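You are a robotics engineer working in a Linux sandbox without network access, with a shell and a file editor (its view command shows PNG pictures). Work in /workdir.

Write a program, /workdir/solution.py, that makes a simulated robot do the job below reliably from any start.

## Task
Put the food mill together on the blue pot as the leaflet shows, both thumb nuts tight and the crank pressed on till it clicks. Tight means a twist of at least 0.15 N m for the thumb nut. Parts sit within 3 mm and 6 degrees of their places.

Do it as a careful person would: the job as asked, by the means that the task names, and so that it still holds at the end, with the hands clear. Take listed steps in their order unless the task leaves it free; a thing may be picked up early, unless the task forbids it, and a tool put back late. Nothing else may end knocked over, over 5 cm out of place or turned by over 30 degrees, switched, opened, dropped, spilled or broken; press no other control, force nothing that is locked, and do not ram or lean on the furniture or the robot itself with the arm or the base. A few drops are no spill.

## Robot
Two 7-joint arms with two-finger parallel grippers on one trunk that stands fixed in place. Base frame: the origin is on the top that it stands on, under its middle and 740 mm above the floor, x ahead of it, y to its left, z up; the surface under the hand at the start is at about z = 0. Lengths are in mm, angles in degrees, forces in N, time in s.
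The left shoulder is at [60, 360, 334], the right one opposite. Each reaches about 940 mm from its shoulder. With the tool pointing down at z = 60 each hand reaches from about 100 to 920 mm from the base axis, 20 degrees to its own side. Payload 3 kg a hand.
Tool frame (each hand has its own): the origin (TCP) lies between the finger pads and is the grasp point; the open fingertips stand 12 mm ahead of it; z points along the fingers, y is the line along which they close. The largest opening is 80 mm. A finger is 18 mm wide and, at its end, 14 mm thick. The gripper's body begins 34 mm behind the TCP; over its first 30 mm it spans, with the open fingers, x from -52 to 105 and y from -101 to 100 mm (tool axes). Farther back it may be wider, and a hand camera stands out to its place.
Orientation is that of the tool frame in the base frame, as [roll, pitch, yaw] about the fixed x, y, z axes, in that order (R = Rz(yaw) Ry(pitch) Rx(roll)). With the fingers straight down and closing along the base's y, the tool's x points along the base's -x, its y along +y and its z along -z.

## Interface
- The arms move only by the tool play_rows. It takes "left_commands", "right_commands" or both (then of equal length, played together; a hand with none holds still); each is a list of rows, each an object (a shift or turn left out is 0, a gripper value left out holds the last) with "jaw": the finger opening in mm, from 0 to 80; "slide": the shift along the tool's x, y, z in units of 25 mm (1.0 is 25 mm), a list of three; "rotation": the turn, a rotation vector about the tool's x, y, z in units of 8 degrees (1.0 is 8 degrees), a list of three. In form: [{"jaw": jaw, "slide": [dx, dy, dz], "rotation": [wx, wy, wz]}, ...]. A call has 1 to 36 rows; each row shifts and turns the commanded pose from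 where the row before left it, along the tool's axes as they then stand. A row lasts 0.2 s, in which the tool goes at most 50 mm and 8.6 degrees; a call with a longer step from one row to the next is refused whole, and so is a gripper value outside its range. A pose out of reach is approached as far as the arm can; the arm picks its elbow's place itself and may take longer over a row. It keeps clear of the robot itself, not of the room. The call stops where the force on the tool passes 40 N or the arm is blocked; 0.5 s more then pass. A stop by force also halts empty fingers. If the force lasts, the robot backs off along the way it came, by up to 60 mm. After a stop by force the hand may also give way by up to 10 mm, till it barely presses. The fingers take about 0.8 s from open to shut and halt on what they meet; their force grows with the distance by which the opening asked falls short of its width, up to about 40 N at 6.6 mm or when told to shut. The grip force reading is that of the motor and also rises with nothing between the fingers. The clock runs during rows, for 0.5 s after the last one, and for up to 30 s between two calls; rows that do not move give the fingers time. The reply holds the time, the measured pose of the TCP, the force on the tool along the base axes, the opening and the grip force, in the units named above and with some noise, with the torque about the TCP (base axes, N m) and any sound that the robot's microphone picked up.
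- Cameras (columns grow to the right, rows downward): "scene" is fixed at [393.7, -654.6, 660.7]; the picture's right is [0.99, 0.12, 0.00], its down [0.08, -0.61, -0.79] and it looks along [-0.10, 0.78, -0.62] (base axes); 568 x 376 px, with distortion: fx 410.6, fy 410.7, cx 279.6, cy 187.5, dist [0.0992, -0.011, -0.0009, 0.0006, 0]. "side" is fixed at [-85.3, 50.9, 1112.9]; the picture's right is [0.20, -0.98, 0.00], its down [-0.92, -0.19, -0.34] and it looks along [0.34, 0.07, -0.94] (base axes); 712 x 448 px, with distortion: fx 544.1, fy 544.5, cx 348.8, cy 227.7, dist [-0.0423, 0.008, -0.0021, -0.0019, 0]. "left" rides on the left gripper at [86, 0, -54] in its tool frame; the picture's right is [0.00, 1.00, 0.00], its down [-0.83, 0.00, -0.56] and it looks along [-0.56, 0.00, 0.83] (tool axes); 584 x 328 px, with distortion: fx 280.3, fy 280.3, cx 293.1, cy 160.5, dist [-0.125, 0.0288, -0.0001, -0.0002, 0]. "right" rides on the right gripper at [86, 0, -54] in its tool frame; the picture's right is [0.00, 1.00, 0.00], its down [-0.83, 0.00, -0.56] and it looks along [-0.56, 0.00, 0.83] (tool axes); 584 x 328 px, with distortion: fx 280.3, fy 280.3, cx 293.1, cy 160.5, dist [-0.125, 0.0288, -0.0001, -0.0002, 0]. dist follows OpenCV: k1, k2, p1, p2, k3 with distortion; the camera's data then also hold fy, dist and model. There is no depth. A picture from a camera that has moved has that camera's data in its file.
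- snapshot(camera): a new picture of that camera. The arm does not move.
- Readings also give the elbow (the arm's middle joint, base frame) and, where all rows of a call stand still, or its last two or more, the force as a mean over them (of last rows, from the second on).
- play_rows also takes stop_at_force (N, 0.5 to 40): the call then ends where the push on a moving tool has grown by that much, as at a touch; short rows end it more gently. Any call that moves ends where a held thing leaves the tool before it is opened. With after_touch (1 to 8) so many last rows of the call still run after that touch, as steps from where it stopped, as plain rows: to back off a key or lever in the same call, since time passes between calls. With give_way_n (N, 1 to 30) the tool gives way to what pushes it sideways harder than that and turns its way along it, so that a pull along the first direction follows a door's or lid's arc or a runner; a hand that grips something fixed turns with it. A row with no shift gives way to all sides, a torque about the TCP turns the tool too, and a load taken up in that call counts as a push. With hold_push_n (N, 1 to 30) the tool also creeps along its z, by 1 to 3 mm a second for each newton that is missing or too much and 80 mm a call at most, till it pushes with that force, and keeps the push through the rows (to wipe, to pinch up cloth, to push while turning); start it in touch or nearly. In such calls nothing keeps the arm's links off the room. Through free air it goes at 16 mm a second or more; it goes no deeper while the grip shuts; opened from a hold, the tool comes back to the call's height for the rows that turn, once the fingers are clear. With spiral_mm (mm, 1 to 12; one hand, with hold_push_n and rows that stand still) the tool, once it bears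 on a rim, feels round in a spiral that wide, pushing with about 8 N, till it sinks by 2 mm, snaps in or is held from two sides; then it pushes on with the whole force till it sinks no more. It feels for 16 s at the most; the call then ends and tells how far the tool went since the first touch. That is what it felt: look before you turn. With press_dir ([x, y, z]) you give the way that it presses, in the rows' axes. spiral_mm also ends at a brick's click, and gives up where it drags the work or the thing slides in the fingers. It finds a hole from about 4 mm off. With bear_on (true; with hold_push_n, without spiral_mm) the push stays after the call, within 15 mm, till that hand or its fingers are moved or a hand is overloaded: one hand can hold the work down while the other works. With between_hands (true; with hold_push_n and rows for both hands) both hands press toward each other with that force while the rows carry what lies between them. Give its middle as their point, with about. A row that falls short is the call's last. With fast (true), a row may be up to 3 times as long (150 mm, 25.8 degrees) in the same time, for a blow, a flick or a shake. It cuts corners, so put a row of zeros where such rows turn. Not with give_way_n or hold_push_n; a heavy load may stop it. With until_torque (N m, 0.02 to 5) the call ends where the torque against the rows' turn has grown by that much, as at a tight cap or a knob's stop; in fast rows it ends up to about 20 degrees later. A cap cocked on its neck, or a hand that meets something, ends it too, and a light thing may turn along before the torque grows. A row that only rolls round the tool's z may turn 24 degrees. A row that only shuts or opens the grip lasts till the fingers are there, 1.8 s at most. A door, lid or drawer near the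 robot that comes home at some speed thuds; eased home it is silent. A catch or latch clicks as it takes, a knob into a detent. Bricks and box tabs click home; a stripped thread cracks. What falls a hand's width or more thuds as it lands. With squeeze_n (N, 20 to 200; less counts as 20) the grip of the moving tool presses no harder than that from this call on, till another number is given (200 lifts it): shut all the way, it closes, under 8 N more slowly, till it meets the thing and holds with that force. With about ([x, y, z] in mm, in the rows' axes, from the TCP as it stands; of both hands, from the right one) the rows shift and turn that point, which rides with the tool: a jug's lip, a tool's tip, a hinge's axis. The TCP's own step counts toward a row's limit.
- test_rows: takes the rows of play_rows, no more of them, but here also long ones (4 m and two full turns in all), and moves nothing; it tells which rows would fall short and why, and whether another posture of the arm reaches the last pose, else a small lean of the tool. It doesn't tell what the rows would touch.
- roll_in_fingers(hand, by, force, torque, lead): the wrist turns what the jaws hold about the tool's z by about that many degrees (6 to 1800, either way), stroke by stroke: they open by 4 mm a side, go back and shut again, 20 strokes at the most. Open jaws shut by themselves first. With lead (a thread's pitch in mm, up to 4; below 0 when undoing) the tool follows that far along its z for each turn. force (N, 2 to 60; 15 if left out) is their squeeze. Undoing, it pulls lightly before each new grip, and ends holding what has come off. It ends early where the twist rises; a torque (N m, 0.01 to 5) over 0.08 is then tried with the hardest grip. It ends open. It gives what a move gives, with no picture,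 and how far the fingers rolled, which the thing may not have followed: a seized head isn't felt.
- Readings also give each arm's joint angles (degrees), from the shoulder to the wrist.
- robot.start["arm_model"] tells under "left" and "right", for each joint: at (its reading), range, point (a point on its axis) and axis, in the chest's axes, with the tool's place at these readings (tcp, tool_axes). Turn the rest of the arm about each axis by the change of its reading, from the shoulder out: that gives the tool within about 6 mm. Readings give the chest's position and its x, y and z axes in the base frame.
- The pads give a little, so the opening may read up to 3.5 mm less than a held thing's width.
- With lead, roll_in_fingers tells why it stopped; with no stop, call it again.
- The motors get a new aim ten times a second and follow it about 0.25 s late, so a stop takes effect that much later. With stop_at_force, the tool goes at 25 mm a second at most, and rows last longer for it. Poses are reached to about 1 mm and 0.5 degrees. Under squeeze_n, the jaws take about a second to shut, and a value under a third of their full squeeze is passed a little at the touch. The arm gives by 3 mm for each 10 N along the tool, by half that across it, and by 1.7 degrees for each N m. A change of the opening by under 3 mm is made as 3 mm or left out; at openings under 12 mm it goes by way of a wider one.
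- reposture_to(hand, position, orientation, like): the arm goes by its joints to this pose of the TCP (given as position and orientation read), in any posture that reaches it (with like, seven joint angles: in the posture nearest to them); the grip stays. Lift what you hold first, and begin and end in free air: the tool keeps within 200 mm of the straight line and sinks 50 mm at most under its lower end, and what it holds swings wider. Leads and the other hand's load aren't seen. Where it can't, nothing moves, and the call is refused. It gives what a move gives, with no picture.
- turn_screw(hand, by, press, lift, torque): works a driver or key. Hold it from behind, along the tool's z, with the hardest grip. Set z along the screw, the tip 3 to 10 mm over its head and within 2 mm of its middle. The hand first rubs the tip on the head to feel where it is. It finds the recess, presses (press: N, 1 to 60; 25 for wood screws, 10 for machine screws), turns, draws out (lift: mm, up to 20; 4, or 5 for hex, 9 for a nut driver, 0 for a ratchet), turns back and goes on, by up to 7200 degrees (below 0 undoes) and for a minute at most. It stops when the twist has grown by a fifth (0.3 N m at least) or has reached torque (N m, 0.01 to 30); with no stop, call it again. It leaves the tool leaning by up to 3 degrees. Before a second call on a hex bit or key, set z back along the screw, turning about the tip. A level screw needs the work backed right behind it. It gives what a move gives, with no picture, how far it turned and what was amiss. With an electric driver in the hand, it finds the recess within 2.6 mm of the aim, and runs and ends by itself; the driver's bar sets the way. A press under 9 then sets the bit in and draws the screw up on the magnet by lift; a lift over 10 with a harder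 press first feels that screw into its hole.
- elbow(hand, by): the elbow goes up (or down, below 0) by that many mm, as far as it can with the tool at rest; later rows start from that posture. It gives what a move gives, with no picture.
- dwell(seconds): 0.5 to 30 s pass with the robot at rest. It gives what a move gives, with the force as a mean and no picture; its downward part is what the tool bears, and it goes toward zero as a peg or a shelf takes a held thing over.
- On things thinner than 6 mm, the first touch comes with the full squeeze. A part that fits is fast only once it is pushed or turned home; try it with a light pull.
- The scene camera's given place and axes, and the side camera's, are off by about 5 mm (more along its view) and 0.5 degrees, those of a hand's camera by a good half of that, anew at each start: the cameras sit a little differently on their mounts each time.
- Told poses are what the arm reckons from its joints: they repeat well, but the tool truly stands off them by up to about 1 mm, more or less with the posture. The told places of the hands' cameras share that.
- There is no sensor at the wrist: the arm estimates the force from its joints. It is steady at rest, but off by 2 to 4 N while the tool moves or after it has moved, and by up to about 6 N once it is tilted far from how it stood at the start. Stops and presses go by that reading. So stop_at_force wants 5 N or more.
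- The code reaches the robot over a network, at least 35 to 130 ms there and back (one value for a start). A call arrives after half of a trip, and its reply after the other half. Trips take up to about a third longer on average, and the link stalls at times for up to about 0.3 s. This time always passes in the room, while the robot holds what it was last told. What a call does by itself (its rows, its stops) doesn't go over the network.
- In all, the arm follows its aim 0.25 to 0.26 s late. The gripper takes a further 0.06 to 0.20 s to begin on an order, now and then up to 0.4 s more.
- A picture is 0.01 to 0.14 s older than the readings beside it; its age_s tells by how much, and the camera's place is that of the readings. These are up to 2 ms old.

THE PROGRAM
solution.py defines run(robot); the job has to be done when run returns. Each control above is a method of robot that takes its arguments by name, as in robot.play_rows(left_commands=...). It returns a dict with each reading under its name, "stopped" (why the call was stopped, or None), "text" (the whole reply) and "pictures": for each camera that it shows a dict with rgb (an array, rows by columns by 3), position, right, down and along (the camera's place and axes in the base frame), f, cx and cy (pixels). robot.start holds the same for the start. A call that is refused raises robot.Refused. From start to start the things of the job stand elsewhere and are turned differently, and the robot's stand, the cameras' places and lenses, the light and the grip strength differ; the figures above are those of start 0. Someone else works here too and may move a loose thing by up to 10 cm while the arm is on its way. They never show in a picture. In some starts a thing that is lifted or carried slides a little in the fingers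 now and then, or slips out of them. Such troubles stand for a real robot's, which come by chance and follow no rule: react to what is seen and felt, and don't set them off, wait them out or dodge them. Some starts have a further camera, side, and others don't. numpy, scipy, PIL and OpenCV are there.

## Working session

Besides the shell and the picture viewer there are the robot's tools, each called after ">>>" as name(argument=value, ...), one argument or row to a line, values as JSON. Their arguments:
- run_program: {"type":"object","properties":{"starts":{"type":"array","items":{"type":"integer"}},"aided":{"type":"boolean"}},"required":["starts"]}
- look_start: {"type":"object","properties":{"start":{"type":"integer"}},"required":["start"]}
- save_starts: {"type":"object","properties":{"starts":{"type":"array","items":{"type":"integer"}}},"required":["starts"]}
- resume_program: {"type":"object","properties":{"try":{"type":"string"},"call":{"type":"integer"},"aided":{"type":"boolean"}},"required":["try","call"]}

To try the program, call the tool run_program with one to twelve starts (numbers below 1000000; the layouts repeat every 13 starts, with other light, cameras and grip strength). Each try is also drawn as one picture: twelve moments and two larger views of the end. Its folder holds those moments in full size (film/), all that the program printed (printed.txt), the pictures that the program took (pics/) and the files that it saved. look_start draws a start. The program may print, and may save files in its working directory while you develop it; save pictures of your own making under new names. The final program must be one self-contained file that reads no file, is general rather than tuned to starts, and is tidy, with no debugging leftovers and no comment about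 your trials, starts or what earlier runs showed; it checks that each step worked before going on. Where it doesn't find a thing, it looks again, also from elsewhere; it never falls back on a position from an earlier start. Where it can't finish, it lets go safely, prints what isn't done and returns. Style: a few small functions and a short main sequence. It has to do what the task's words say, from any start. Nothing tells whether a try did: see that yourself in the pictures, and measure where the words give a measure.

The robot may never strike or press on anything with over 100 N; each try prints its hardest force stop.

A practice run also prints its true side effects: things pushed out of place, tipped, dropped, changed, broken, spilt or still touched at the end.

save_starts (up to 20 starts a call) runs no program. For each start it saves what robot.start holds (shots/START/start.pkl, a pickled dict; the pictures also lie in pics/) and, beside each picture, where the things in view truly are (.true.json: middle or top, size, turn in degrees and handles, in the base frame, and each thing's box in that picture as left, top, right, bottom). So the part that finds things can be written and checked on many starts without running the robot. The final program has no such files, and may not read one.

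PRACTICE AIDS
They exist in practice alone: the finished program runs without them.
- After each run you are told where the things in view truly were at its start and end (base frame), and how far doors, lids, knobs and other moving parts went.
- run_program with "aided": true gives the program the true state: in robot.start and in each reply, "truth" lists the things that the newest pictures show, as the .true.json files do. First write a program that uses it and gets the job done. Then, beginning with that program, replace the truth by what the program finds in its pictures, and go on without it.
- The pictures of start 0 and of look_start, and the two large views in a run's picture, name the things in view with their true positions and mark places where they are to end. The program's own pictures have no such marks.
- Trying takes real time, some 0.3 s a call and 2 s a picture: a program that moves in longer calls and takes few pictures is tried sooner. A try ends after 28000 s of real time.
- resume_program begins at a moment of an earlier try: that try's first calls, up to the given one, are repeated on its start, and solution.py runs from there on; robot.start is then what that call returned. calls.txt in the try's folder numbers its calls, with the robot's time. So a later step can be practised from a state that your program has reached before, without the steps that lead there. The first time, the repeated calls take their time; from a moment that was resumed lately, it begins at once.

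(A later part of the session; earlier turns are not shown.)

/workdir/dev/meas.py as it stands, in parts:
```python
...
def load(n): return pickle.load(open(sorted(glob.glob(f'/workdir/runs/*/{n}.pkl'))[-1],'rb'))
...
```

```bash
cd /workdir && cat src/c_vision.py src/d_search.py
```

```text
# ---------------------------------------------------------------- vision

FOCAL, CANVAS = 280.0, (720, 420)
LENS = np.array([[FOCAL, 0, CANVAS[0] / 2], [0, FOCAL, CANVAS[1] / 2], [0, 0, 1]])


def edge_keys(pixels, directions):
    """Pixels with their edges' directions, as points for a nearest-neighbour search."""
    double = 2 * np.arctan2(directions[..., 1], directions[..., 0])
    return np.concatenate([pixels, 2.5 * np.stack([np.cos(double), np.sin(double)], -1)], -1)


class View:
    """A picture, freed of distortion, with its camera's pose and the edges in it."""

    def __init__(self, picture, pose, in_front=()):
        lens = np.array([[picture["f"], 0, picture["cx"]], [0, picture["fy"], picture["cy"]],
                         [0, 0, 1]])
        maps = cv2.initUndistortRectifyMap(lens, np.array(picture["dist"]), None, LENS, CANVAS,
                                           cv2.CV_32FC1)
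        rgb = np.asarray(picture["rgb"], np.float32)
        self.rgb = cv2.remap(rgb, *maps, cv2.INTER_CUBIC, borderMode=cv2.BORDER_REPLICATE)
        inner = np.pad(np.ones(np.subtract(rgb.shape[:2], 4), np.uint8), 2)
        self.valid = cv2.remap(inner, *maps, cv2.INTER_NEAREST)
        self.pose, self.in_front = pose, list(in_front)
        self.edges = cKDTree(self.find_edges())

    def find_edges(self):
        smooth = cv2.GaussianBlur(np.sqrt(self.rgb.clip(0) + 40) * 200, (0, 0), 0.6)
        slopes = np.stack([cv2.Sobel(smooth, -1, 1, 0), cv2.Sobel(smooth, -1, 0, 1)])
        strength = np.sqrt((slopes ** 2).sum((0, 3)))
        steepest = (slopes ** 2).sum(0).argmax(-1)[None, ..., None]
        across = unit(np.moveaxis(np.take_along_axis(slopes, steepest, 3)[..., 0], 0, -1))
        dx, dy = (across * strength[..., None]).astype(np.int16).transpose(2, 0, 1).copy()
        rows, columns = np.nonzero(cv2.Canny(dx, dy, 550, 900, L2gradient=True) & self.valid)
        pixels, across = np.c_[columns, rows], across[rows, columns]
        step = across / np.abs(across).max(1, keepdims=True)
        low, top, high = (ndimage.map_coordinates(strength, (pixels + k * step).T[::-1], order=1)
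                          for k in (-1, 0, 1))
        peak = np.clip((high - low) / np.maximum(4 * top - 2 * low - 2 * high, 1), -0.6, 0.6)
        return edge_keys(pixels + peak[:, None] * step, across[:, ::-1] * (-1, 1))

    def project(self, points):
        local = apply(inverse(self.pose), points)
        return FOCAL * local[..., :2] / np.maximum(local[..., 2:], 1) + LENS[:2, 2]

    def shows(self, points):
        columns, rows = np.clip(self.project(points), 0, np.subtract(CANVAS, 1)).astype(int).T
        return self.valid[rows, columns] > 0

    def hidden(self, points, bodies):
        """Which of the points lie behind a face of the bodies, given as (shape, pose)."""
        hidden = np.zeros(len(points), bool)
        for shape, pose in bodies:
            eye = apply(inverse(pose), self.pose[None, :3, 3])
            rays, faces = apply(inverse(pose), points) - eye, shape.faces - eye
            depth = (faces[:, 0] * shape.normals).sum(1)
            faces, normals, depth = faces[depth < 0], shape.normals[depth < 0], depth[depth < 0]
            ways, middles = unit(rays), unit(faces.mean(1))
            cones = np.einsum("fkc,fc->fk", unit(faces), middles).min(1)
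            ray, face = np.nonzero(ways @ middles.T >= cones)
            walls = np.cross(faces, np.roll(faces, -1, 1))[face]
            within = (np.einsum("rkc,rc->rk", walls, ways[ray]) <= 1e-6).all(1)
            behind = ((rays - ways)[ray] * normals[face]).sum(1) < depth[face]
            hidden[ray[within & behind]] = True
        return hidden

    def outline(self, shape, pose, others):
        """The edge pieces of a shape that show here, in its own frame, and their weights."""
        sight = shape.middles - apply(inverse(pose), self.pose[None, :3, 3])
        first, second = ((sight * side).sum(1) < 0 for side in shape.sides)
        chosen = np.flatnonzero((first != second) | (first & shape.sharp))
        chosen = chosen[self.shows(apply(pose, shape.middles[chosen]))]
        bodies = [(shape, pose), *others, *self.in_front]
        chosen = chosen[~self.hidden(apply(pose, shape.middles[chosen]), bodies)]
        middles, pieces = shape.middles[chosen], shape.pieces[chosen]
        lengths = np.linalg.norm(self.trace(pose, middles, pieces)[1], axis=1)
        return middles, pieces, lengths * np.where((first != second)[chosen], 1, 0.5)

    def trace(self, poses, middles, pieces):
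        pixels = self.project(apply(poses, middles))
        return pixels, self.project(apply(poses, middles + pieces)) - pixels

    def support(self, poses, middles, pieces, weights, slack):
        """For each pose, how much of an outline lies on edges of the picture."""
        keys = edge_keys(*self.trace(poses, middles, pieces))
        misses = self.edges.query(keys, distance_upper_bound=3 * slack)[0]
        return np.exp(-0.5 * (misses / slack) ** 2) @ weights


def refine(shape, views, others, pivot, start, change, spread):
    """Pull a pose onto the pictures' edges; returns it with the share that agrees."""
    stiffness = np.diag(1 / np.square(spread))
    pose = pivot @ twist(change) @ start
    for i, slack in enumerate([4, 3, 3, 2, 2, 1.5, 1.5, 1, 1, 1, 1, 1]):
        if i % 6 == 0:
            outlines = [view.outline(shape, pose, others) for view in views]
        matrix, pull = stiffness.copy(), -stiffness @ change
        for view, (middles, pieces, weights) in zip(views, outlines):
            pixels, along = view.trace(pose, middles, pieces)
            misses, nearest = view.edges.query(edge_keys(pixels, along))
            across = unit(along[:, ::-1] * (1, -1))
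            errors = ((view.edges.data[nearest, :2] - pixels) * across).sum(1)
            depth = apply(inverse(view.pose) @ pose, middles)[:, 2:]
            push = np.c_[FOCAL * across, ((LENS[:2, 2] - pixels) * across).sum(1)] / depth
            push = push @ view.pose[:3, :3].T @ pivot[:3, :3]
            lever = apply(inverse(pivot) @ pose, middles) - change[:3]
            effect = np.c_[push, np.radians(np.cross(lever, push))]
            trust = 0.3 * weights * np.exp(-0.5 * (misses / slack) ** 2)
            matrix += effect.T * trust @ effect
            pull += effect.T * trust @ errors
        change = change + np.linalg.solve(matrix, pull)
        pose = pivot @ twist(change) @ start
    agreed = sum(v.support(pose, *outline, 1.5) for v, outline in zip(views, outlines))
    doubt = 0.002 * np.sum((change / spread) ** 2)
    return pose, agreed / (sum(outline[2].sum() for outline in outlines) + 20) - doubt


def fit(shape, pose, views, others, spread, pivot=None):
    """The pose near the given one that best matches the pictures, and how well (0 to 1).

    `spread` is the likely error: three shifts and three turns, in the pivot's frame.
    """
    pivot = frame(*pose[:3, 3]) if pivot is None else pivot
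    start = inverse(pivot) @ pose
    changes = np.random.default_rng(0).normal(size=(400, 6)) * spread
    poses = pivot @ twist(changes) @ start
    ratings = np.zeros(len(poses))
    for view in views:
        outline = view.outline(shape, pose, others)
        stride = len(outline[0]) // 120 + 1
        ratings += stride * view.support(poses, *(a[::stride] for a in outline), 3)
    fits = [refine(shape, views, others, pivot, start, change, spread)
            for change in [np.zeros(6), *changes[np.argsort(-ratings)[:3]]]]
    return max(fits, key=lambda found: found[1])


# ---------------------------------------------------------------- searching the table

CELL, LEVEL, CORNER, CELLS = 4.0, 8.0, np.array([-200.0, -1000.0]), (340, 500)


def colours(view):
    """How far each pixel has a colour, judged against the wooden top; "any" is all but wood."""
    tones = np.log(view.rgb.clip(0) + 8)
    wooden = (-np.diff(tones) > (0.08, 0.15)).all(-1) & (view.valid > 0)
    tones -= np.median(tones[wooden], 0) if wooden.mean() > 0.03 else np.log([180, 143, 96])
    light, cold, red = tones.mean(-1), tones[..., 2] - tones[..., 0], tones[..., 0] - tones[..., 1]
    pale, blue, dark = ramp(cold, 0.2, 0.45), ramp(cold, 0.85, 1.2), ramp(-light, 0.3, 0.7)
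    return {"any": np.max([pale, ramp(-light, 0.55, 1.0), ramp(abs(red), 0.25, 0.45)], 0), "blue": blue,
            "red": ramp(red, 0.4, 0.7), "dark": dark * pale, "grey": pale * (1 - blue) * (1 - dark)}


def uncovered(view, bodies):
    """The pixels that none of the bodies cover."""
    mask = view.valid.copy()
    for shape, pose in [*bodies, *view.in_front]:
        faces = apply(pose, shape.faces)
        ahead = (apply(inverse(view.pose), faces)[..., 2] > 20).all(1)
        for face in view.project(faces[ahead]).round().astype(np.int32):
            cv2.fillConvexPoly(mask, face, 0)
    return cv2.erode(mask, np.ones((7, 7), np.uint8))


def cells_to_pixels(view, height):
    plane = [[0, CELL, CORNER[0]], [CELL, 0, CORNER[1]], [0, 0, height], [0, 0, 1]]
    return LENS @ inverse(view.pose)[:3] @ plane


def evidence(views, colour, bodies, table, top):
    """For each cell over the table: how much it shows as not wood, and in the colour."""
    sums = np.zeros((int(top / LEVEL + 1.5), *CELLS, 3), np.float32)
    for view in views:
        cues = colours(view)
        backed = cv2.warpPerspective(table.astype(np.uint8), cells_to_pixels(view, 0), CANVAS)
        image = np.dstack([cues["any"], cues[colour], backed]).astype(np.float32)
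        image *= (backed * uncovered(view, bodies))[..., None]
        for level, layer in enumerate(sums):
            layer += cv2.warpPerspective(image, cells_to_pixels(view, level * LEVEL), CELLS[::-1],
                                         flags=cv2.INTER_LINEAR | cv2.WARP_INVERSE_MAP)
    return (sums[..., :2] + (0.1, 0)) / (sums[..., 2:] + 0.3)


def table_top(views):
    """The cells of the wooden top."""
    wood = (evidence(views, "any", [], np.ones(CELLS), 0)[0, ..., 0] < 0.2).astype(np.uint8)
    patches = ndimage.label(cv2.morphologyEx(wood, cv2.MORPH_OPEN, np.ones((7, 7))))[0]
    largest = np.bincount(patches[patches > 0], minlength=2).argmax()
    hull = cv2.convexHull(np.argwhere(patches.T == largest).astype(np.int32))
    return cv2.fillConvexPoly(np.zeros(CELLS, np.uint8), hull, 1) > 0


def probes(shape, rest):
    """Points of a resting shape, points of its colour, and points of bare table round it."""
    ground = np.mgrid[-240:240:4, -240:240:4, 0:1].reshape(3, -1).T
    shadow = cKDTree(apply(rest, shape.points) * (1, 1, 0))
    bare = sample([ground[abs(shadow.query(ground, distance_upper_bound=20)[0] - 12) < 4]])
    groups = apply(rest, shape.samples), apply(rest, shape.painted), bare
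    return [group[group[:, 2] < 110] for group in groups]


def cells_of(points):
    cells = ((points[..., :2] - CORNER) / CELL).round().astype(int)
    return tuple(np.moveaxis(np.clip(cells, 0, np.subtract(CELLS, 1)), -1, 0))


def guesses(shape, rests, views, bodies, table):
    """Places of a shape on the table with their ratings by colour, the likeliest first."""
    groups = [probes(shape, rest) for rest in rests]
    cubes = evidence(views, shape.colour, bodies, table, np.vstack(sum(groups, []))[:, 2].max())
    free = table & (ndimage.maximum_filter(cubes[..., 0].max(0), 7) > 0.4)
    for other, pose in bodies:
        points = apply(pose, other.points)
        free[cells_of(points[points[:, 2] < 30])] = False
    cells, strides = np.argwhere(free), np.array([CELLS[1], 1, np.prod(CELLS)])
    origins, solid, coloured = cells @ strides[:2], cubes[..., 0] ** 2, cubes[..., 1].copy()
    ratings, poses = [], []
    for rest, group in zip(rests, groups):
        for turn in frame(yaw=np.arange(0, 360 // shape.symmetry if tilt(rest) < 1 else 360, 6)):
            steps = [(apply(turn, g) / (CELL, CELL, LEVEL)).round() @ strides for g in group]
            body, painted, bare = (
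                cube.take(origins + step.astype(int)[:, None], mode="clip").mean(0)
                for cube, step in zip((solid, coloured, solid), steps))
            best = np.argsort(bare - body - painted / 2)[:200]
            ratings.append((body + painted / 2 - bare)[best])
            poses.append(frame(*(CORNER + CELL * cells[best]).T) @ turn @ rest)
    ratings, poses = np.concatenate(ratings), np.concatenate(poses)
    while len(ratings):
        best = poses[ratings.argmax()]
        yield ratings.max(), best
        distances, angles = gap(best, poses)
        apart = (distances > 20) | (angles > 20) | (abs(poses[:, 2, 3] - best[2, 3]) > 5)
        ratings, poses = ratings[apart], poses[apart]


def search(shape, rests, views, bodies, table):
    """Where a shape rests on the table, among the known bodies; None if it isn't seen."""
    found = []
    for rating, pose in itertools.islice(guesses(shape, rests, views, bodies, table), 12):
        middle = apply(pose, shape.points).mean(0, keepdims=True)
        clear = [v for v in views if (v.shows(middle) & ~v.hidden(middle, bodies + v.in_front))]
        clear.sort(key=lambda view: np.linalg.norm(view.pose[:3, 3] - middle))
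        pose, score = fit(shape, pose, clear[:4], bodies, (3, 3, 1, 0.5, 0.5, 3))
        found.append((rating + score if score > 0.45 else 0, pose))
        merit, pose = max(found, key=lambda item: item[0])
        if len(found) >= 4 and merit > 1.05:
            return pose
    return None
```

```bash
cd /workdir && cat src/e_arm.py src/f_plan.py dev/lib.py dev/t8.py
```

```text
# ---------------------------------------------------------------- arms

def balls(x0, x1, y0, y1, z0, z1, radius):
    """Balls (x, y, z, radius) that fill a box."""
    axes = [np.unique(np.linspace(low + radius, high - radius, int((high - low) / radius / 1.5) + 1))
            for low, high in ((x0, x1), (y0, y1), (z0, z1))]
    return np.stack(np.meshgrid(*axes, radius), -1).reshape(-1, 4)


FINGER_BALLS = np.vstack([balls(-9, 9, 0, 15, -6, 12, 5), balls(-10, 10, 8, 28, -34, -6, 8)])
HAND_BALLS = np.vstack([
    balls(-20, 20, -103, 103, -112, -34, 14), balls(-53, -25, -17, 17, -82, -44, 10),
    balls(76, 110, -14, 14, -82, -48, 10), balls(20, 84, -10, 10, -96, -68, 10),
    balls(-20, 20, -94, 94, -152, -112, 20), balls(-52, 52, -52, 52, -260, -100, 52)])


class Arm:
    """One arm: its readings, its kinematics and its camera."""

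    def __init__(self, robot, name):
        self.robot, self.name, self.side = robot, name, 1 if name == "left" else -1
        self.load, self.clicked = None, False
        self.read(robot.start)
        model, chest = robot.start["arm_model"][name], robot.start["chest position"]
        self.zero, self.limits = np.array(model["at"]), np.array(model["range"])
        self.pivots, self.axes = np.add(model["point"], chest), unit(np.array(model["axis"]))
        self.tool = frame(*np.add(model["tcp"], chest))
        self.tool[:3, :3] = np.transpose(model["tool_axes"])
        self.foot = self.pivots[0] * (1, 1, 0)
        self.home = self.station(60, 450, 0)
        self.mount = frame(86, 0, -54, pitch=-34.2) @ frame(yaw=90)

    def read(self, reply):
        roll, pitch, yaw = reply[self.name + "_orientation"]
        self.pose = frame(*reply[self.name + "_position"], yaw, pitch, roll)
        self.joints = np.array(reply[self.name + "_joint angles"])
        self.opening = reply[self.name + "_opening"]
        self.torque = reply[self.name + "_ft_torque"][2]
        self.clicked |= "snap" in str(reply.get("heard"))

    # -- moving

    def rows(self, poses):
        steps = untwist(inverse(np.array([self.pose, *poses[:-1]])) @ poses)
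        return [{"slide": (s[:3] / 25).tolist(), "rotation": (s[3:] / 8).tolist()} for s in steps]

    def play(self, rows, **options):
        """Play the rows; returns why they were stopped, if they were."""
        reply = self.robot.play_rows(**{self.name + "_commands": rows}, **options)
        self.read(reply)
        if self.load and self.opening < 3:
            dropped, self.load = self.load, None
            dropped.put(None)
            raise Setback(f"the {dropped.name} slipped out of the fingers")
        return reply["stopped"]

    def follow(self, poses):
        for first in range(0, len(poses), 36):
            stopped = self.play(self.rows(poses[first:first + 36]))
            if stopped:
                raise Setback(f"the {self.name} arm was stopped: {stopped}")
        if np.greater(gap(self.pose, poses[-1]), (5, 3)).any():
            raise Setback(f"the {self.name} arm fell short")

    def move(self, goal, step=20):
        self.follow(line(self.pose, goal, step))

    def feel(self, goal, step=2, force=6):
        """Move slowly toward the goal; returns whether a touch ended the move."""
        poses = line(self.pose, goal, step)
        return any(self.play(self.rows(poses[first:first + 36]), stop_at_force=force)
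                   for first in range(0, len(poses), 36))

    def jaws(self, opening):
        if opening > 0:
            self.load = None
        self.play([{"jaw": min(opening, 80)}] * 2)

    def reaches(self, poses):
        """Ask the robot whether it could go through the poses."""
        poses = poses[np.linspace(0, len(poses) - 1, min(len(poses), 36)).astype(int)]
        reply = self.robot.test_rows(**{self.name + "_commands": self.rows(poses)})
        return "short" not in reply["text"]

    # -- seeing

    def snap(self):
        return self.robot.snapshot(camera=self.name)["pictures"][self.name]

    def look(self):
        fingers = self.pose @ frame(yaw=[0, 180]) @ frame(y=self.opening / 2)
        return View(self.snap(), self.pose @ self.mount, [(FINGER, pose) for pose in fingers])

    def calibrate(self, pictures):
        """Find the camera's true mount from the open fingers, which stay put in its pictures."""
        blend = dict(pictures[0], rgb=np.mean([picture["rgb"] for picture in pictures], 0))
        seen, score = fit(OPEN_JAWS, np.eye(4), [View(blend, self.mount)], [],
                          (2, 2, 3.5, 0.2, 0.2, 0.2), self.mount)
        if score > 0.45:
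            self.mount = inverse(seen) @ self.mount

    # -- kinematics

    def station(self, outward, distance, lean):
        """A tool pose high over the table, at a bearing to the arm's own side."""
        return self.unpolar(np.array([outward * self.side, distance, 380, 0, lean, 0]))

    def polar(self, tool):
        """Bearing, distance and height from the arm's foot; the tool's spin, lean and roll."""
        offset = tool[..., :3, 3] - self.foot
        angles = Rotation.from_matrix((tool @ DOWN)[..., :3, :3]).as_euler("ZYX", True)
        spin = wrap(angles[..., 0] - bearing(offset) + 45 * self.side) - 45 * self.side
        return np.stack([bearing(offset), np.hypot(*offset.T[:2]), offset[..., 2], spin,
                         *angles.T[1:]], -1)

    def unpolar(self, values):
        toward, distance, height, spin, lean, roll = np.moveaxis(values, -1, 0)
        return (frame(*self.foot, toward) @ frame(distance, 0, height, spin, lean, roll)) @ DOWN

    def sweep(self, start, end, count=None):
        """Poses that swing round the arm's foot from start (left out) to end."""
        a, b = self.polar(start), self.polar(end)
        if count is None:
            distances, angles = gap(start, self.sweep(start, end, 1))
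            span = abs(b - a)
            way = np.linalg.norm([np.radians(span[0]) * max(a[1], b[1]), *span[1:3]])
            count = int(max(way / 35, np.linalg.norm([span[0] + span[3], *span[4:]]) / 7)) + 1
        return self.unpolar(np.linspace(a, b, count + 1)[1:])

    def chain(self, joints):
        """The tool's pose, and the joints' points and axes, for rows of joint angles."""
        link, pivots, axes = np.eye(4), [], []
        for pivot, axis, angle in zip(self.pivots, self.axes, (joints - self.zero).T):
            turn = twist(angle[:, None] * np.r_[0, 0, 0, axis])
            turn[:, :3, 3] = pivot - turn[:, :3, :3] @ pivot
            link = link @ turn
            pivots.append(link[:, :3] @ np.r_[pivot, 1])
            axes.append(link[:, :3, :3] @ axis)
        return link @ self.tool, np.stack(pivots, 1), np.stack(axes, 1)

    def solve(self, joints, goals):
        """The joint angles that the arm comes to on small steps to the goals, one for each row."""
        for _ in range(2):
            tools, pivots, axes = self.chain(joints)
            error = np.c_[(goals - tools)[:, :3, 3] / 300,
                          np.radians(untwist(goals @ inverse(tools))[:, 3:])]
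            effect = np.dstack([np.cross(axes, tools[:, None, :3, 3] - pivots) / 300, axes])
            damped = effect.swapaxes(1, 2) @ effect + 1e-3 * np.eye(6)
            step = (effect @ np.linalg.solve(damped, error[..., None]))[..., 0]
            joints = joints + np.degrees(step).clip(-25, 25)
        return joints

    def hand_balls(self, opening):
        finger = FINGER_BALLS + (0, opening / 2, 0, 0)
        return np.vstack([HAND_BALLS, finger, finger * (1, -1, 1, 1)])

    def posture(self, joints, goals):
        """For each row of joint angles: its strain (infinite if the goal is missed), and
        the centres of balls that stand for the forearm and wrist."""
        tools, pivots, axes = self.chain(joints)
        spare = np.minimum(joints - self.limits[:, 0], self.limits[:, 1] - joints)
        spare[:, 3] = np.minimum(spare[:, 3], joints[:, 3] - 35)
        good = (gap(tools, goals)[0] < 3) & (spare.min(1) > 3)
        forearm = np.linspace(pivots[:, 3], pivots[:, 4], 6, axis=1)
        wrist = pivots[:, 4:5] + axes[:, 5:6] * np.array([[-75], [75]])
        return np.where(good, (ramp(spare, 30, 0) ** 2).sum(1), np.inf), np.hstack([forearm, wrist])


# ---------------------------------------------------------------- planning

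def crowding(obstacles, centres, radii, margin):
    """How near groups of balls come to the obstacles; infinite within the margin or the table."""
    room = obstacles.query(centres, distance_upper_bound=np.max(radii) + 40)[0] - radii
    hit = (room < margin) | (centres[..., 2] - radii < margin / 2)
    return np.where(hit.any(-1), np.inf, np.sqrt((ramp(room, 40, 0) ** 3).sum(-1)))


def effort(arm, tools, joints, body, obstacles, margin):
    """How awkward each tool pose is, with `body` as the balls that ride with the tool."""
    cost, links = arm.posture(joints, tools)
    fine = np.isfinite(cost)
    cost[fine] = (4 * cost[fine] + crowding(obstacles, links[fine], 62, 5)
                  + crowding(obstacles, apply(tools[fine], body[:, :3]), body[:, 3], margin))
    return cost


def ease(arm, stages, opening, obstacles):
    """The cost of going through stages of tool poses, a column for each choice."""
    joints = np.tile(arm.joints, (stages.shape[1], 1))
    for tools in arm.sweep(np.broadcast_to(arm.pose, stages[0].shape), stages[0], 8):
        joints = arm.solve(joints, tools)
    costs = []
    for tools in stages:
        joints = arm.solve(arm.solve(joints, tools), tools)
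        costs.append(effort(arm, tools, joints, arm.hand_balls(opening), obstacles, 2))
    return np.mean(costs, 0)


def route(arm, start, end, body, obstacles):
    """Three legs (up, across, down) from one tool pose to another; None if there's no way."""
    options = []
    for up, down in itertools.product((0, 50, 110, 180, 270), repeat=2):
        a, b = raised(start, up), raised(end, down)
        if max(a[2, 3] * (up > 0), b[2, 3] * (down > 0)) < 480:
            across = arm.sweep(a, b)
            tightness = crowding(obstacles, apply(across, body[:, :3]), body[:, 3], 6)
            cost = (up + down) / 30 + tightness.sum()
            options.append((cost, [line(start, a, 30), across, line(b, end, 30)]))
    for cost, legs in sorted(options, key=lambda option: option[0]):
        if np.isinf(cost):
            break
        tools, joints = np.concatenate(legs), [arm.joints[None]]
        lead = arm.sweep(arm.pose, start, 6)
        for tool in [*lead, *tools]:
            joints.append(arm.solve(joints[-1], tool[None]))
        joints = np.concatenate(joints[-len(tools):])
        if np.isfinite(effort(arm, tools, joints, body, obstacles, 1)[2:]).all():
            return legs
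    return None


def grip_poses(part):
    """All ways to hold a part as it lies: tool poses in its frame, their widths and costs."""
    tools, widths, costs = [], [], []
    for grip in part.grips:
        spin, lean = np.reshape(np.meshgrid(grip.spins, np.arange(-75, 76, 15)), (2, -1))
        poses = part.pose @ frame(*grip.point, spin, lean) @ DOWN
        slope = np.abs(poses[:, 2, :3])
        lowest = poses[:, 2, 3] - slope @ (9, grip.width / 2 + 26, 12)
        short = np.maximum(2.5 - lowest, 0) / np.maximum(slope[:, 2], 0.1)
        usable = (short < 10) & (slope[:, 1] < 0.3) & (poses[:, 2, 2] < -0.45)
        tools.append(inverse(part.pose) @ backed(poses, short)[usable])
        widths.append(np.full(usable.sum(), grip.width))
        costs.append((abs(lean - 5) / 8 + short / 3)[usable])
    return np.concatenate(tools), np.concatenate(widths), np.concatenate(costs)


def load_balls(part, grip):
    points = apply(inverse(grip), thinned(part.shape.points, 14))
    return np.c_[points, np.full(len(points), 4)]
import glob,pickle,time,sys
for _f in sorted(glob.glob('/workdir/src/[a-y]_*.py')): exec(compile(open(_f).read(),_f,'exec'))
np.set_printoptions(precision=2,suppress=True,linewidth=200)
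MOUNT0=frame(86,0,-54)@frame(pitch=-34.2)@frame(yaw=90)
def survey_data(s): return pickle.load(open(glob.glob(f'/workdir/runs/022_start{s}/s1.pkl')[0],'rb'))
def draw(view,bodies,others=(),scale=2,crop=True,edges=False,pad=25,size=None):
    pts=[]
    for sh,po in bodies:
        m,p,w=view.outline(sh,po,[b for b in list(bodies)+list(others) if b[1] is not po]); px,al=view.trace(po,m,p)
        ok=view.edges.query(edge_keys(px,al))[0]<1.5 if len(px) else np.zeros(0,bool); pts.append((px,al,ok))
    P=np.vstack([p[0] for p in pts]); l,t,r,b=0,0,*CANVAS
    if crop and len(P): l,t=np.maximum(P.min(0)-pad,0).astype(int); r,b=np.minimum(P.max(0)+pad,CANVAS).astype(int)
    if size: scale=min(size[0]/(r-l),size[1]/(b-t))
    im=cv2.resize(view.rgb.clip(0,255).astype(np.uint8)[t:b,l:r,::-1],None,fx=scale,fy=scale,interpolation=cv2.INTER_CUBIC)
    f=lambda u:tuple(np.int32(((u-(l,t)+.5)*scale-.5)*16))
    if edges:
        for e in view.edges.data: cv2.circle(im,f(e[:2]),8,(255,255,0),-1,cv2.LINE_AA,4)
    for px,al,ok in pts:
        for u,a,k in zip(px,al,ok): cv2.line(im,f(u-a*.25),f(u+a*.25),(0,255,0) if k else (255,0,255),1,cv2.LINE_AA,4)
    return im
def sheet(ims,cols,out='/workdir/v/m.png'):
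    h=max(i.shape[0] for i in ims); w=max(i.shape[1] for i in ims); M=np.zeros((h*((len(ims)+cols-1)//cols),w*cols,3),np.uint8)
    for k,i in enumerate(ims): M[k//cols*h:k//cols*h+i.shape[0],k%cols*w:k%cols*w+i.shape[1]]=i
    cv2.imwrite(out,M)
exec(open('/workdir/dev/bundle.py').read())
cams=pickle.load(open('v/cams.pkl','rb'))
ORDER=[('leaflet',LEAFLET),('enamel pot',POT),('mill bowl',BOWL),('sieve disc',DISC),('cross bar',BAR),('mill crank',CRANK),('mill paddle',PADDLE),('thumb nut',NUT),('thumb nut',NUT),('spacer sleeve',SPACER)]
for s in map(int,sys.argv[1:]):
    d=survey_data(s); views=[]; t0=time.time()
    for arm in ('left','right'):
        es=[e for e in d['log'] if e['arm']==arm and e['tag']=='survey']
        v=View(dict(es[0]['pic'],rgb=np.mean([e['pic']['rgb'] for e in es],0)),MOUNT0)
        P,sc=fit(OPEN_JAWS,np.eye(4),[v],[],(2,2,3.5,.2,.2,.2),MOUNT0); M=inverse(P)@MOUNT0
        print(s,arm,round(sc,2),untwist(inverse(cams[s,arm])@M))
        views+=[View(e['pic'],e['tool']@M,[(OPEN_JAWS,e['tool'])]) for e in es]
    table=table_top(views); bodies=[(STAND,np.eye(4))]; print('table',table.sum()*16/1e6,round(time.time()-t0,1))
    for name,sh in ORDER:
        t0=time.time(); G=guesses(sh,sh.rests,views,bodies,table,4); t1=time.time(); out=[]
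        for r,p in G:
            c=apply(p,sh.points.mean(0)[None]); vs=sorted([v for v in views if v.shows(c)[0] and not v.hidden(c,bodies+v.in_front)[0]],key=lambda v:np.linalg.norm(v.pose[:3,3]-c))[:4]
            q,sc=fit(sh,p,vs,bodies,(3,3,.5,.3,.3,3)); out.append((r,sc,q,len(vs)))
        r,sc,q,n=max(out,key=lambda o:o[0]+o[1]); bodies.append((sh,q))
        T=min([truth_pose(t) for t in d['truth'] if t['name']==name],key=lambda T:gap(T,q)[0]); dy=(bearing(q[:3,0])-bearing(T[:3,0])+180/sh.symmetry)%(360/sh.symmetry)-180/sh.symmetry
        print(f'  {name:14s} err {q[:3,3]-T[:3,3]} yaw {dy:6.1f} n{n}',' '.join(f'({o[0]:.2f},{o[1]:.2f},{gap(o[2],T)[0]:.0f})' for o in out),f't {t1-t0:.1f} {time.time()-t1:.1f}')
```

```bash
cd /workdir; cat dev/bundle.py; ls runs | tail -20
```

```text
exec(open('/workdir/dev/lib.py').read())
class PS:
    """parametric shape"""
    def __init__(s,name,fn,p,free=None,sig=3.):
        s.name,s.fn,s.p=name,fn,dict(p); s.free=list(p) if free is None else free; s.p0=dict(p); s.sig=sig; s.make()
    def make(s):
        sol=s.fn(**s.p); sh=Shape.__new__(Shape); faces=np.concatenate(sol)
        n=unit(np.cross(faces[:,2]-faces[:,0],faces[:,3]-faces[:,1])); real=np.linalg.norm(n,axis=1)>.5
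        sh.faces,sh.normals=faces[real],n[real]; sh.trace_edges(); s.shape=sh
        st,en=sh.faces.reshape(-1,3),np.roll(sh.faces,-1,1).reshape(-1,3)
        twin=cKDTree(np.c_[st,en]).query(np.c_[en,st])[1]; c=np.ceil(np.linalg.norm(en-st,axis=1)/4-1e-6).astype(int); c[twin<=np.arange(len(twin))]=0
        edge=np.repeat(np.arange(len(c)),c); fr=((np.arange(len(edge))-(np.cumsum(c)-c)[edge]+.5)/c[edge])[:,None]
        D=[]
        for k in s.free:
            f=np.concatenate(s.fn(**dict(s.p,**{k:s.p[k]+.01})))[real]
            D.append((f.reshape(-1,3)[edge]*(1-fr)+np.roll(f,-1,1).reshape(-1,3)[edge]*fr-sh.middles)/.01)
        s.D=np.stack(D,-1) if D else np.zeros((len(edge),3,0)); s.tree=cKDTree(np.c_[sh.middles,sh.pieces])
class Node:
    def __init__(s,pose,sig,pivot=None): s.p0=pose; s.sig=np.array(sig,float); s.x=np.zeros(6)
    @property
    def pose(s): return s.p0@twist(s.x)
def bundle(terms,slacks=(4,3,2,1.5,1.2,1,1,1),verbose=True):
    """terms: dict(view,tool,cam Node,ps,node Node or None,pre (4x4 after node),others,w)"""
    nodes={}; n=0
    for t in terms:
        for o,k in ((t['cam'],6),(t['node'],6),(t['ps'],len(t['ps'].free))):
            if id(o) not in nodes: nodes[id(o)]=(o,n,k); n+=k
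    for slack in slacks:
        A=np.zeros((n,n)); b=np.zeros(n); stat={}
        for o,i,k in nodes.values():
            if isinstance(o,Node): w=1/o.sig**2; x=o.x
            else: w=np.full(k,1/o.sig**2); x=np.array([o.p[q]-o.p0[q] for q in o.free])
            A[range(i,i+k),range(i,i+k)]+=w; b[i:i+k]-=w*x
        for t in terms:
            v=t['view']; v.pose=t['tool']@t['cam'].pose; ps=t['ps']; npose=t['node'].pose; pose=npose@t.get('pre',np.eye(4))
            m,p,w=v.outline(ps.shape,pose,t.get('others',[]))
            if len(m)==0: continue
            idx=ps.tree.query(np.c_[m,p])[1]; px,al=v.trace(pose,m,p); miss,near=v.edges.query(edge_keys(px,al)); ac=unit(al[:,::-1]*(1,-1))
            e=((v.edges.data[near,:2]-px)*ac).sum(1); Xc=apply(inverse(v.pose)@pose,m)
            gc=np.c_[FOCAL*ac,((LENS[:2,2]-px)*ac).sum(1)]/Xc[:,2:]; gw=gc@v.pose[:3,:3].T; gn=gw@npose[:3,:3]; Xn=apply(t.get('pre',np.eye(4)),m)
            J=np.c_[-gc,-np.radians(np.cross(Xc,gc)),gn,np.radians(np.cross(Xn,gn)),np.einsum('ij,ijk->ik',gw@pose[:3,:3],ps.D[idx])]
            cols=np.concatenate([np.arange(nodes[id(o)][1],nodes[id(o)][1]+nodes[id(o)][2]) for o in (t['cam'],t['node'],ps)])
            k=np.exp(-.5*(miss/slack)**2); tr=w*k*t.get('w',1.)
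            A[np.ix_(cols,cols)]+=J.T*tr@J; b[cols]+=J.T*tr@e
            s=stat.setdefault(ps.name,np.zeros(4)); s+=w.sum(),(w*np.exp(-.5*(miss/1.5)**2)).sum(),(w*k*e*e).sum(),(w*k).sum()
        dx=np.linalg.solve(A,b)
        for o,i,k in nodes.values():
            if isinstance(o,Node): o.x=o.x+dx[i:i+k]
            elif k:
                for q,dq in zip(o.free,dx[i:i+k]): o.p[q]+=dq
                o.make()
    sd=np.sqrt(np.diag(np.linalg.inv(A)))
    if verbose:
        for o,i,k in nodes.values():
            if isinstance(o,PS):
                s=stat[o.name]; print(o.name,f'score {s[1]/s[0]:.3f} rms {np.sqrt(s[2]/s[3]):.3f}',', '.join(f'{q}={o.p[q]:.2f}'+(f'(±{sd[i+j]:.1f})' if sd[i+j]>.1 else '') for j,q in enumerate(o.free)))
def truth_pose(t):
    c=t['centre']; n=t['name']; y=t.get('yaw',0)
    if n=='mill paddle': return frame(c[0],c[1],0,y)@frame(yaw=-38)@frame(-3.97)@frame(yaw=38)
    if n=='mill crank': T=frame(c[0],c[1],c[2],y,-2,91)@frame(-30.35,0,-19.5); return T
    return frame(c[0],c[1],14 if n=='cross bar' else 0,y)
014_start1
015_start1
016_start1
017_start8
018_start1
019_start1
020_start1
021_start5
022_start100
022_start101
022_start102
022_start103
022_start104
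022_start105
022_start106
022_start107
022_start108
022_start109
022_start110
022_start111
```

```bash
cd /workdir && cat dev/base.py; cat dev/s1.py; python -c "
import pickle
d=pickle.load(open('shots/0/start.pkl','rb'))
print(d.keys())
print(d['arm_model'].keys(), d['arm_model']['left'].keys())
print({k:v for k,v in d['pictures']['left'].items() if k!='rgb'})
"; cat shots/0/pics/*side*.true.json | head -80
```

```text
import numpy as np, pickle
from scipy.spatial.transform import Rotation as Rot
np.set_printoptions(precision=1, suppress=True, linewidth=160)
def Rof(rpy): return Rot.from_euler('xyz', rpy, degrees=True).as_matrix()
def Rz(a): return Rot.from_euler('z', a, degrees=True).as_matrix()
def Ry(a): return Rot.from_euler('y', a, degrees=True).as_matrix()
def Rx(a): return Rot.from_euler('x', a, degrees=True).as_matrix()
DOWN=np.diag([-1.,1,-1])
def down(yaw): return Rz(yaw)@DOWN
CAMP=np.array([86.,0,-54]); CAMA=np.array([-0.5628,0,0.8266])
class Arm:
    def __init__(s, B, name): s.B=B; s.name=name
    @property
    def p(s): return np.array(s.B.last[s.name+'_position'])
    @property
    def R(s): return Rof(s.B.last[s.name+'_orientation'])
    def g(s,k): return s.B.last[s.name+'_'+k]
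    def rows(s,p,R=None,step=40,astep=8,jaw=None):
        p0,R0=s.p,s.R
        R=R0 if R is None else R
        d=np.array(p,float)-p0; w=Rot.from_matrix(R0.T@R).as_rotvec(degrees=True)
        n=max(1,int(np.ceil(max(np.linalg.norm(d)/step,np.linalg.norm(w)/astep))))
        rows=[]
        for i in range(n):
            Ri=R0@Rot.from_rotvec(w*i/n,degrees=True).as_matrix()
            r={'slide':(Ri.T@d/n/25).tolist(),'rotation':(w/n/8).tolist()}
            if jaw is not None: r['jaw']=jaw
            rows.append(r)
        return rows
    def play(s,rows,**k):
        for i in range(0,len(rows),36):
            r=s.B.take(s.B.robot.play_rows(**{s.name+'_commands':rows[i:i+36]},**k))
            if r['stopped']: break
        return r
    def go(s,p,R=None,step=40,astep=8,jaw=None,**k):
        r=s.play(s.rows(p,R,step,astep,jaw),**k)
        print(s.name,'go',np.array(p,float),'->',s.p,s.g('orientation'),'F',s.g('contact_force'),'open',s.g('opening'),'t',r['t'],r['stopped'] or '', 'pics',list(r.get('pictures',{})))
        return r
    def jaw(s,j,n=1,**k):
        r=s.play([{'jaw':j}]*n,**k); print(s.name,'jaw',j,s.g('opening'),s.g('grip_force'),s.p,s.g('contact_force')); return r
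    def snap(s): return s.B.snap(s.name)
    def view(s,target,dist,R):
        """camera looks at target from dist with tool orientation R"""
        return s.go(np.array(target,float)-R@(CAMP+CAMA*dist),R)
class Bot:
    def __init__(s,robot):
        s.robot=robot; s.last=dict(robot.start); s.L=Arm(s,'left'); s.R=Arm(s,'right'); s.n=0
    def take(s,r):
        s.last.update(r); return r
    def snap(s,cam):
        r=s.robot.snapshot(camera=cam); s.take(r); return r['pictures'][cam]
import pickle
def run(robot):
    last=dict(robot.start); log=[]; moves=[]
    def pose(n):
        r,p,y=last[n+'_orientation']; return frame(*last[n+'_position'],y,p,r)
    def play(n,poses):
        for i in range(0,len(poses),36):
            cur=pose(n); rows=[]; q0=last[n+'_joint angles']; T0=cur
            for T in poses[i:i+36]:
                s=untwist(inverse(cur)@T); cur=T; rows.append({'slide':(s[:3]/25).tolist(),'rotation':(s[3:]/8).tolist()})
            r=robot.play_rows(**{n+'_commands':rows}); last.update(r)
            moves.append((n,q0,T0,poses[i:i+36],last[n+'_joint angles'],pose(n)))
            d=gap(pose(n),cur)
            if r['stopped'] or d[0]>4: print('short',n,cur[:3,3],d,r['stopped'])
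    def arc(n,s,az,r,z,rel,lean):
        T=pose(n); b=np.array([60,360*s,0]); v=T[:3,3]-b; a0=bearing(v); y0=bearing(T[:3,1])-90
        l0=np.degrees(np.arctan2(-(frame(yaw=-y0)@T)[0,2],-T[2,2]))
        A=np.array([a0,np.hypot(*v[:2]),v[2],wrap(y0-a0),l0]); Bq=np.array([az*s,r,z,rel*s,lean])
        d=np.abs(Bq-A); k=int(max(np.hypot(np.radians(d[0])*max(r,A[1]),np.hypot(d[1],d[2]))/40,np.hypot(d[0]+d[3],d[4])/7))+1
        out=[]
        for t in np.arange(1,k+1)/k:
            a,rr,zz,re,le=A+(Bq-A)*t
            out.append(frame(60+rr*np.cos(np.radians(a)),360*s+rr*np.sin(np.radians(a)),zz,a+re,le)@DOWN)
        play(n,out)
    def snap(n,tag):
        r=robot.snapshot(camera=n); log.append(dict(tag=tag,arm=n,tool=pose(n),pic=r['pictures'][n],opening=last[n+'_opening'],joints=last[n+'_joint angles']))
        for t in r.get('truth',[]): truth[(t['name'],tuple(t['centre']))]=t
    truth={}
    for n,s in (('left',1),('right',-1)):
        play(n,line(pose(n),shifted(pose(n),z=380-pose(n)[2,3]),40))
    for n,s in (('left',1),('right',-1)): arc(n,s,60,450,380,0,0)
    for n,s in (('left',1),('right',-1)):
        for az in (40,5,-30,-65): arc(n,s,az,380,380,0,42); snap(n,'survey')
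        for az in (-50,-20,10,40): arc(n,s,az,570,380,0,12); snap(n,'survey')
        arc(n,s,0,480,380,0,0)
        for j in (50,20,80):
            last.update(robot.play_rows(**{n+'_commands':[{'jaw':j}]*2})); snap(n,'finger')
        arc(n,s,60,450,380,0,0)
    pickle.dump(dict(log=log,moves=moves,truth=list(truth.values()),model=robot.start['arm_model'],start={k:v for k,v in robot.start.items() if k!='pictures'}),open('s1.pkl','wb'))
dict_keys(['stopped', 'text', 't', 'left_position', 'left_orientation', 'left_contact_force', 'left_ft_torque', 'left_opening', 'left_grip_force', 'left_joint angles', 'left_elbow', 'right_position', 'right_orientation', 'right_contact_force', 'right_ft_torque', 'right_opening', 'right_grip_force', 'right_joint angles', 'right_elbow', 'chest position', 'chest axes', 'pictures', 'arm_model'])
dict_keys(['left', 'right']) dict_keys(['at', 'range', 'point', 'axis', 'slides', 'tcp', 'tool_axes'])
{'position': array([437.6, 419.1, 355.8]), 'right': array([-0.0012,  1.    ,  0.0011]), 'down': array([8.265e-01, 3.000e-04, 5.630e-01]), 'along': array([ 0.563 ,  0.0016, -0.8265]), 'f': 280.3, 'cx': 293.1, 'cy': 160.5, 'fy': 280.3, 'dist': array([-1.25e-01,  2.88e-02, -1.00e-04, -2.00e-04,  0.00e+00]), 'model': 'radial', 'age_s': 0.092}
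{"time_s": 0.0, "things": [{"name": "enamel pot", "centre": [183.0, 148.0, 45.0], "size": [164.0, 235.0, 90.0], "yaw": -98.0, "tilt": 0, "foot_top_z": [0.0, 90.0], "box": [285, 223, 370, 333]}, {"name": "mill bowl", "centre": [364.0, 452.0, 48.0], "size": [222.0, 268.0, 95.0], "yaw": 78.0, "tilt": 0, "foot_top_z": [0.0, 95.0], "box": [174, 118, 256, 225]}, {"name": "sieve disc", "centre": [72.0, -135.0, 10.0], "size": [97.0, 97.0, 19.0], "yaw": 88.0, "tilt": 0, "foot_top_z": [0.0, 19.0], "box": [430, 341, 479, 391]}, {"name": "mill paddle", "centre": [326.0, -172.0, 52.0], "size": [87.0, 90.0, 104.0], "yaw": -10.0, "tilt": 0, "foot_top_z": [0.0, 105.0], "box": [466, 228, 510, 270]}, {"name": "spacer sleeve", "centre": [350.0, 93.0, 8.0], "size": [18.0, 17.0, 16.0], "yaw": -25.0, "tilt": 0, "foot_top_z": [0.0, 17.0], "box": [366, 211, 374, 222]}, {"name": "cross bar", "centre": [507.0, 53.0, 18.0], "size": [224.0, 24.0, 8.0], "yaw": -80.0, "tilt": 0, "foot_top_z": [14.0, 22.0], "box": [351, 148, 451, 163]}, {"name": "thumb nut", "centre": [356.0, 22.0, 8.0], "size": [26.0, 25.0, 16.0], "yaw": 136.0, "tilt": 0, "foot_top_z": [0.0, 16.0], "box": [396, 214, 408, 227]}, {"name": "thumb nut", "centre": [432.0, -220.0, 8.0], "size": [26.0, 25.0, 16.0], "yaw": -8.0, "tilt": 0, "foot_top_z": [0.0, 16.0], "box": [510, 204, 522, 216]}, {"name": "mill crank", "centre": [165.0, -17.0, 10.0], "size": [78.0, 22.0, 39.0], "yaw": 36.0, "tilt": 91, "foot_top_z": [-3.0, 23.0], "box": [389, 289, 413, 330]}, {"name": "leaflet", "centre": [671.0, 127.0, 133.0], "size": [420.0, 193.0, 265.0], "yaw": -89.0, "tilt": 0, "foot_top_z": [0.0, 265.0], "box": [287, -10, 485, 143]}, {"name": "bar rest", "centre": [507.0, 53.0, 7.0], "size": [130.0, 60.0, 14.0], "yaw": -80.0, "tilt": 0, "foot_top_z": [0.0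, 14.0], "box": [372, 144, 430, 172]}]}
```

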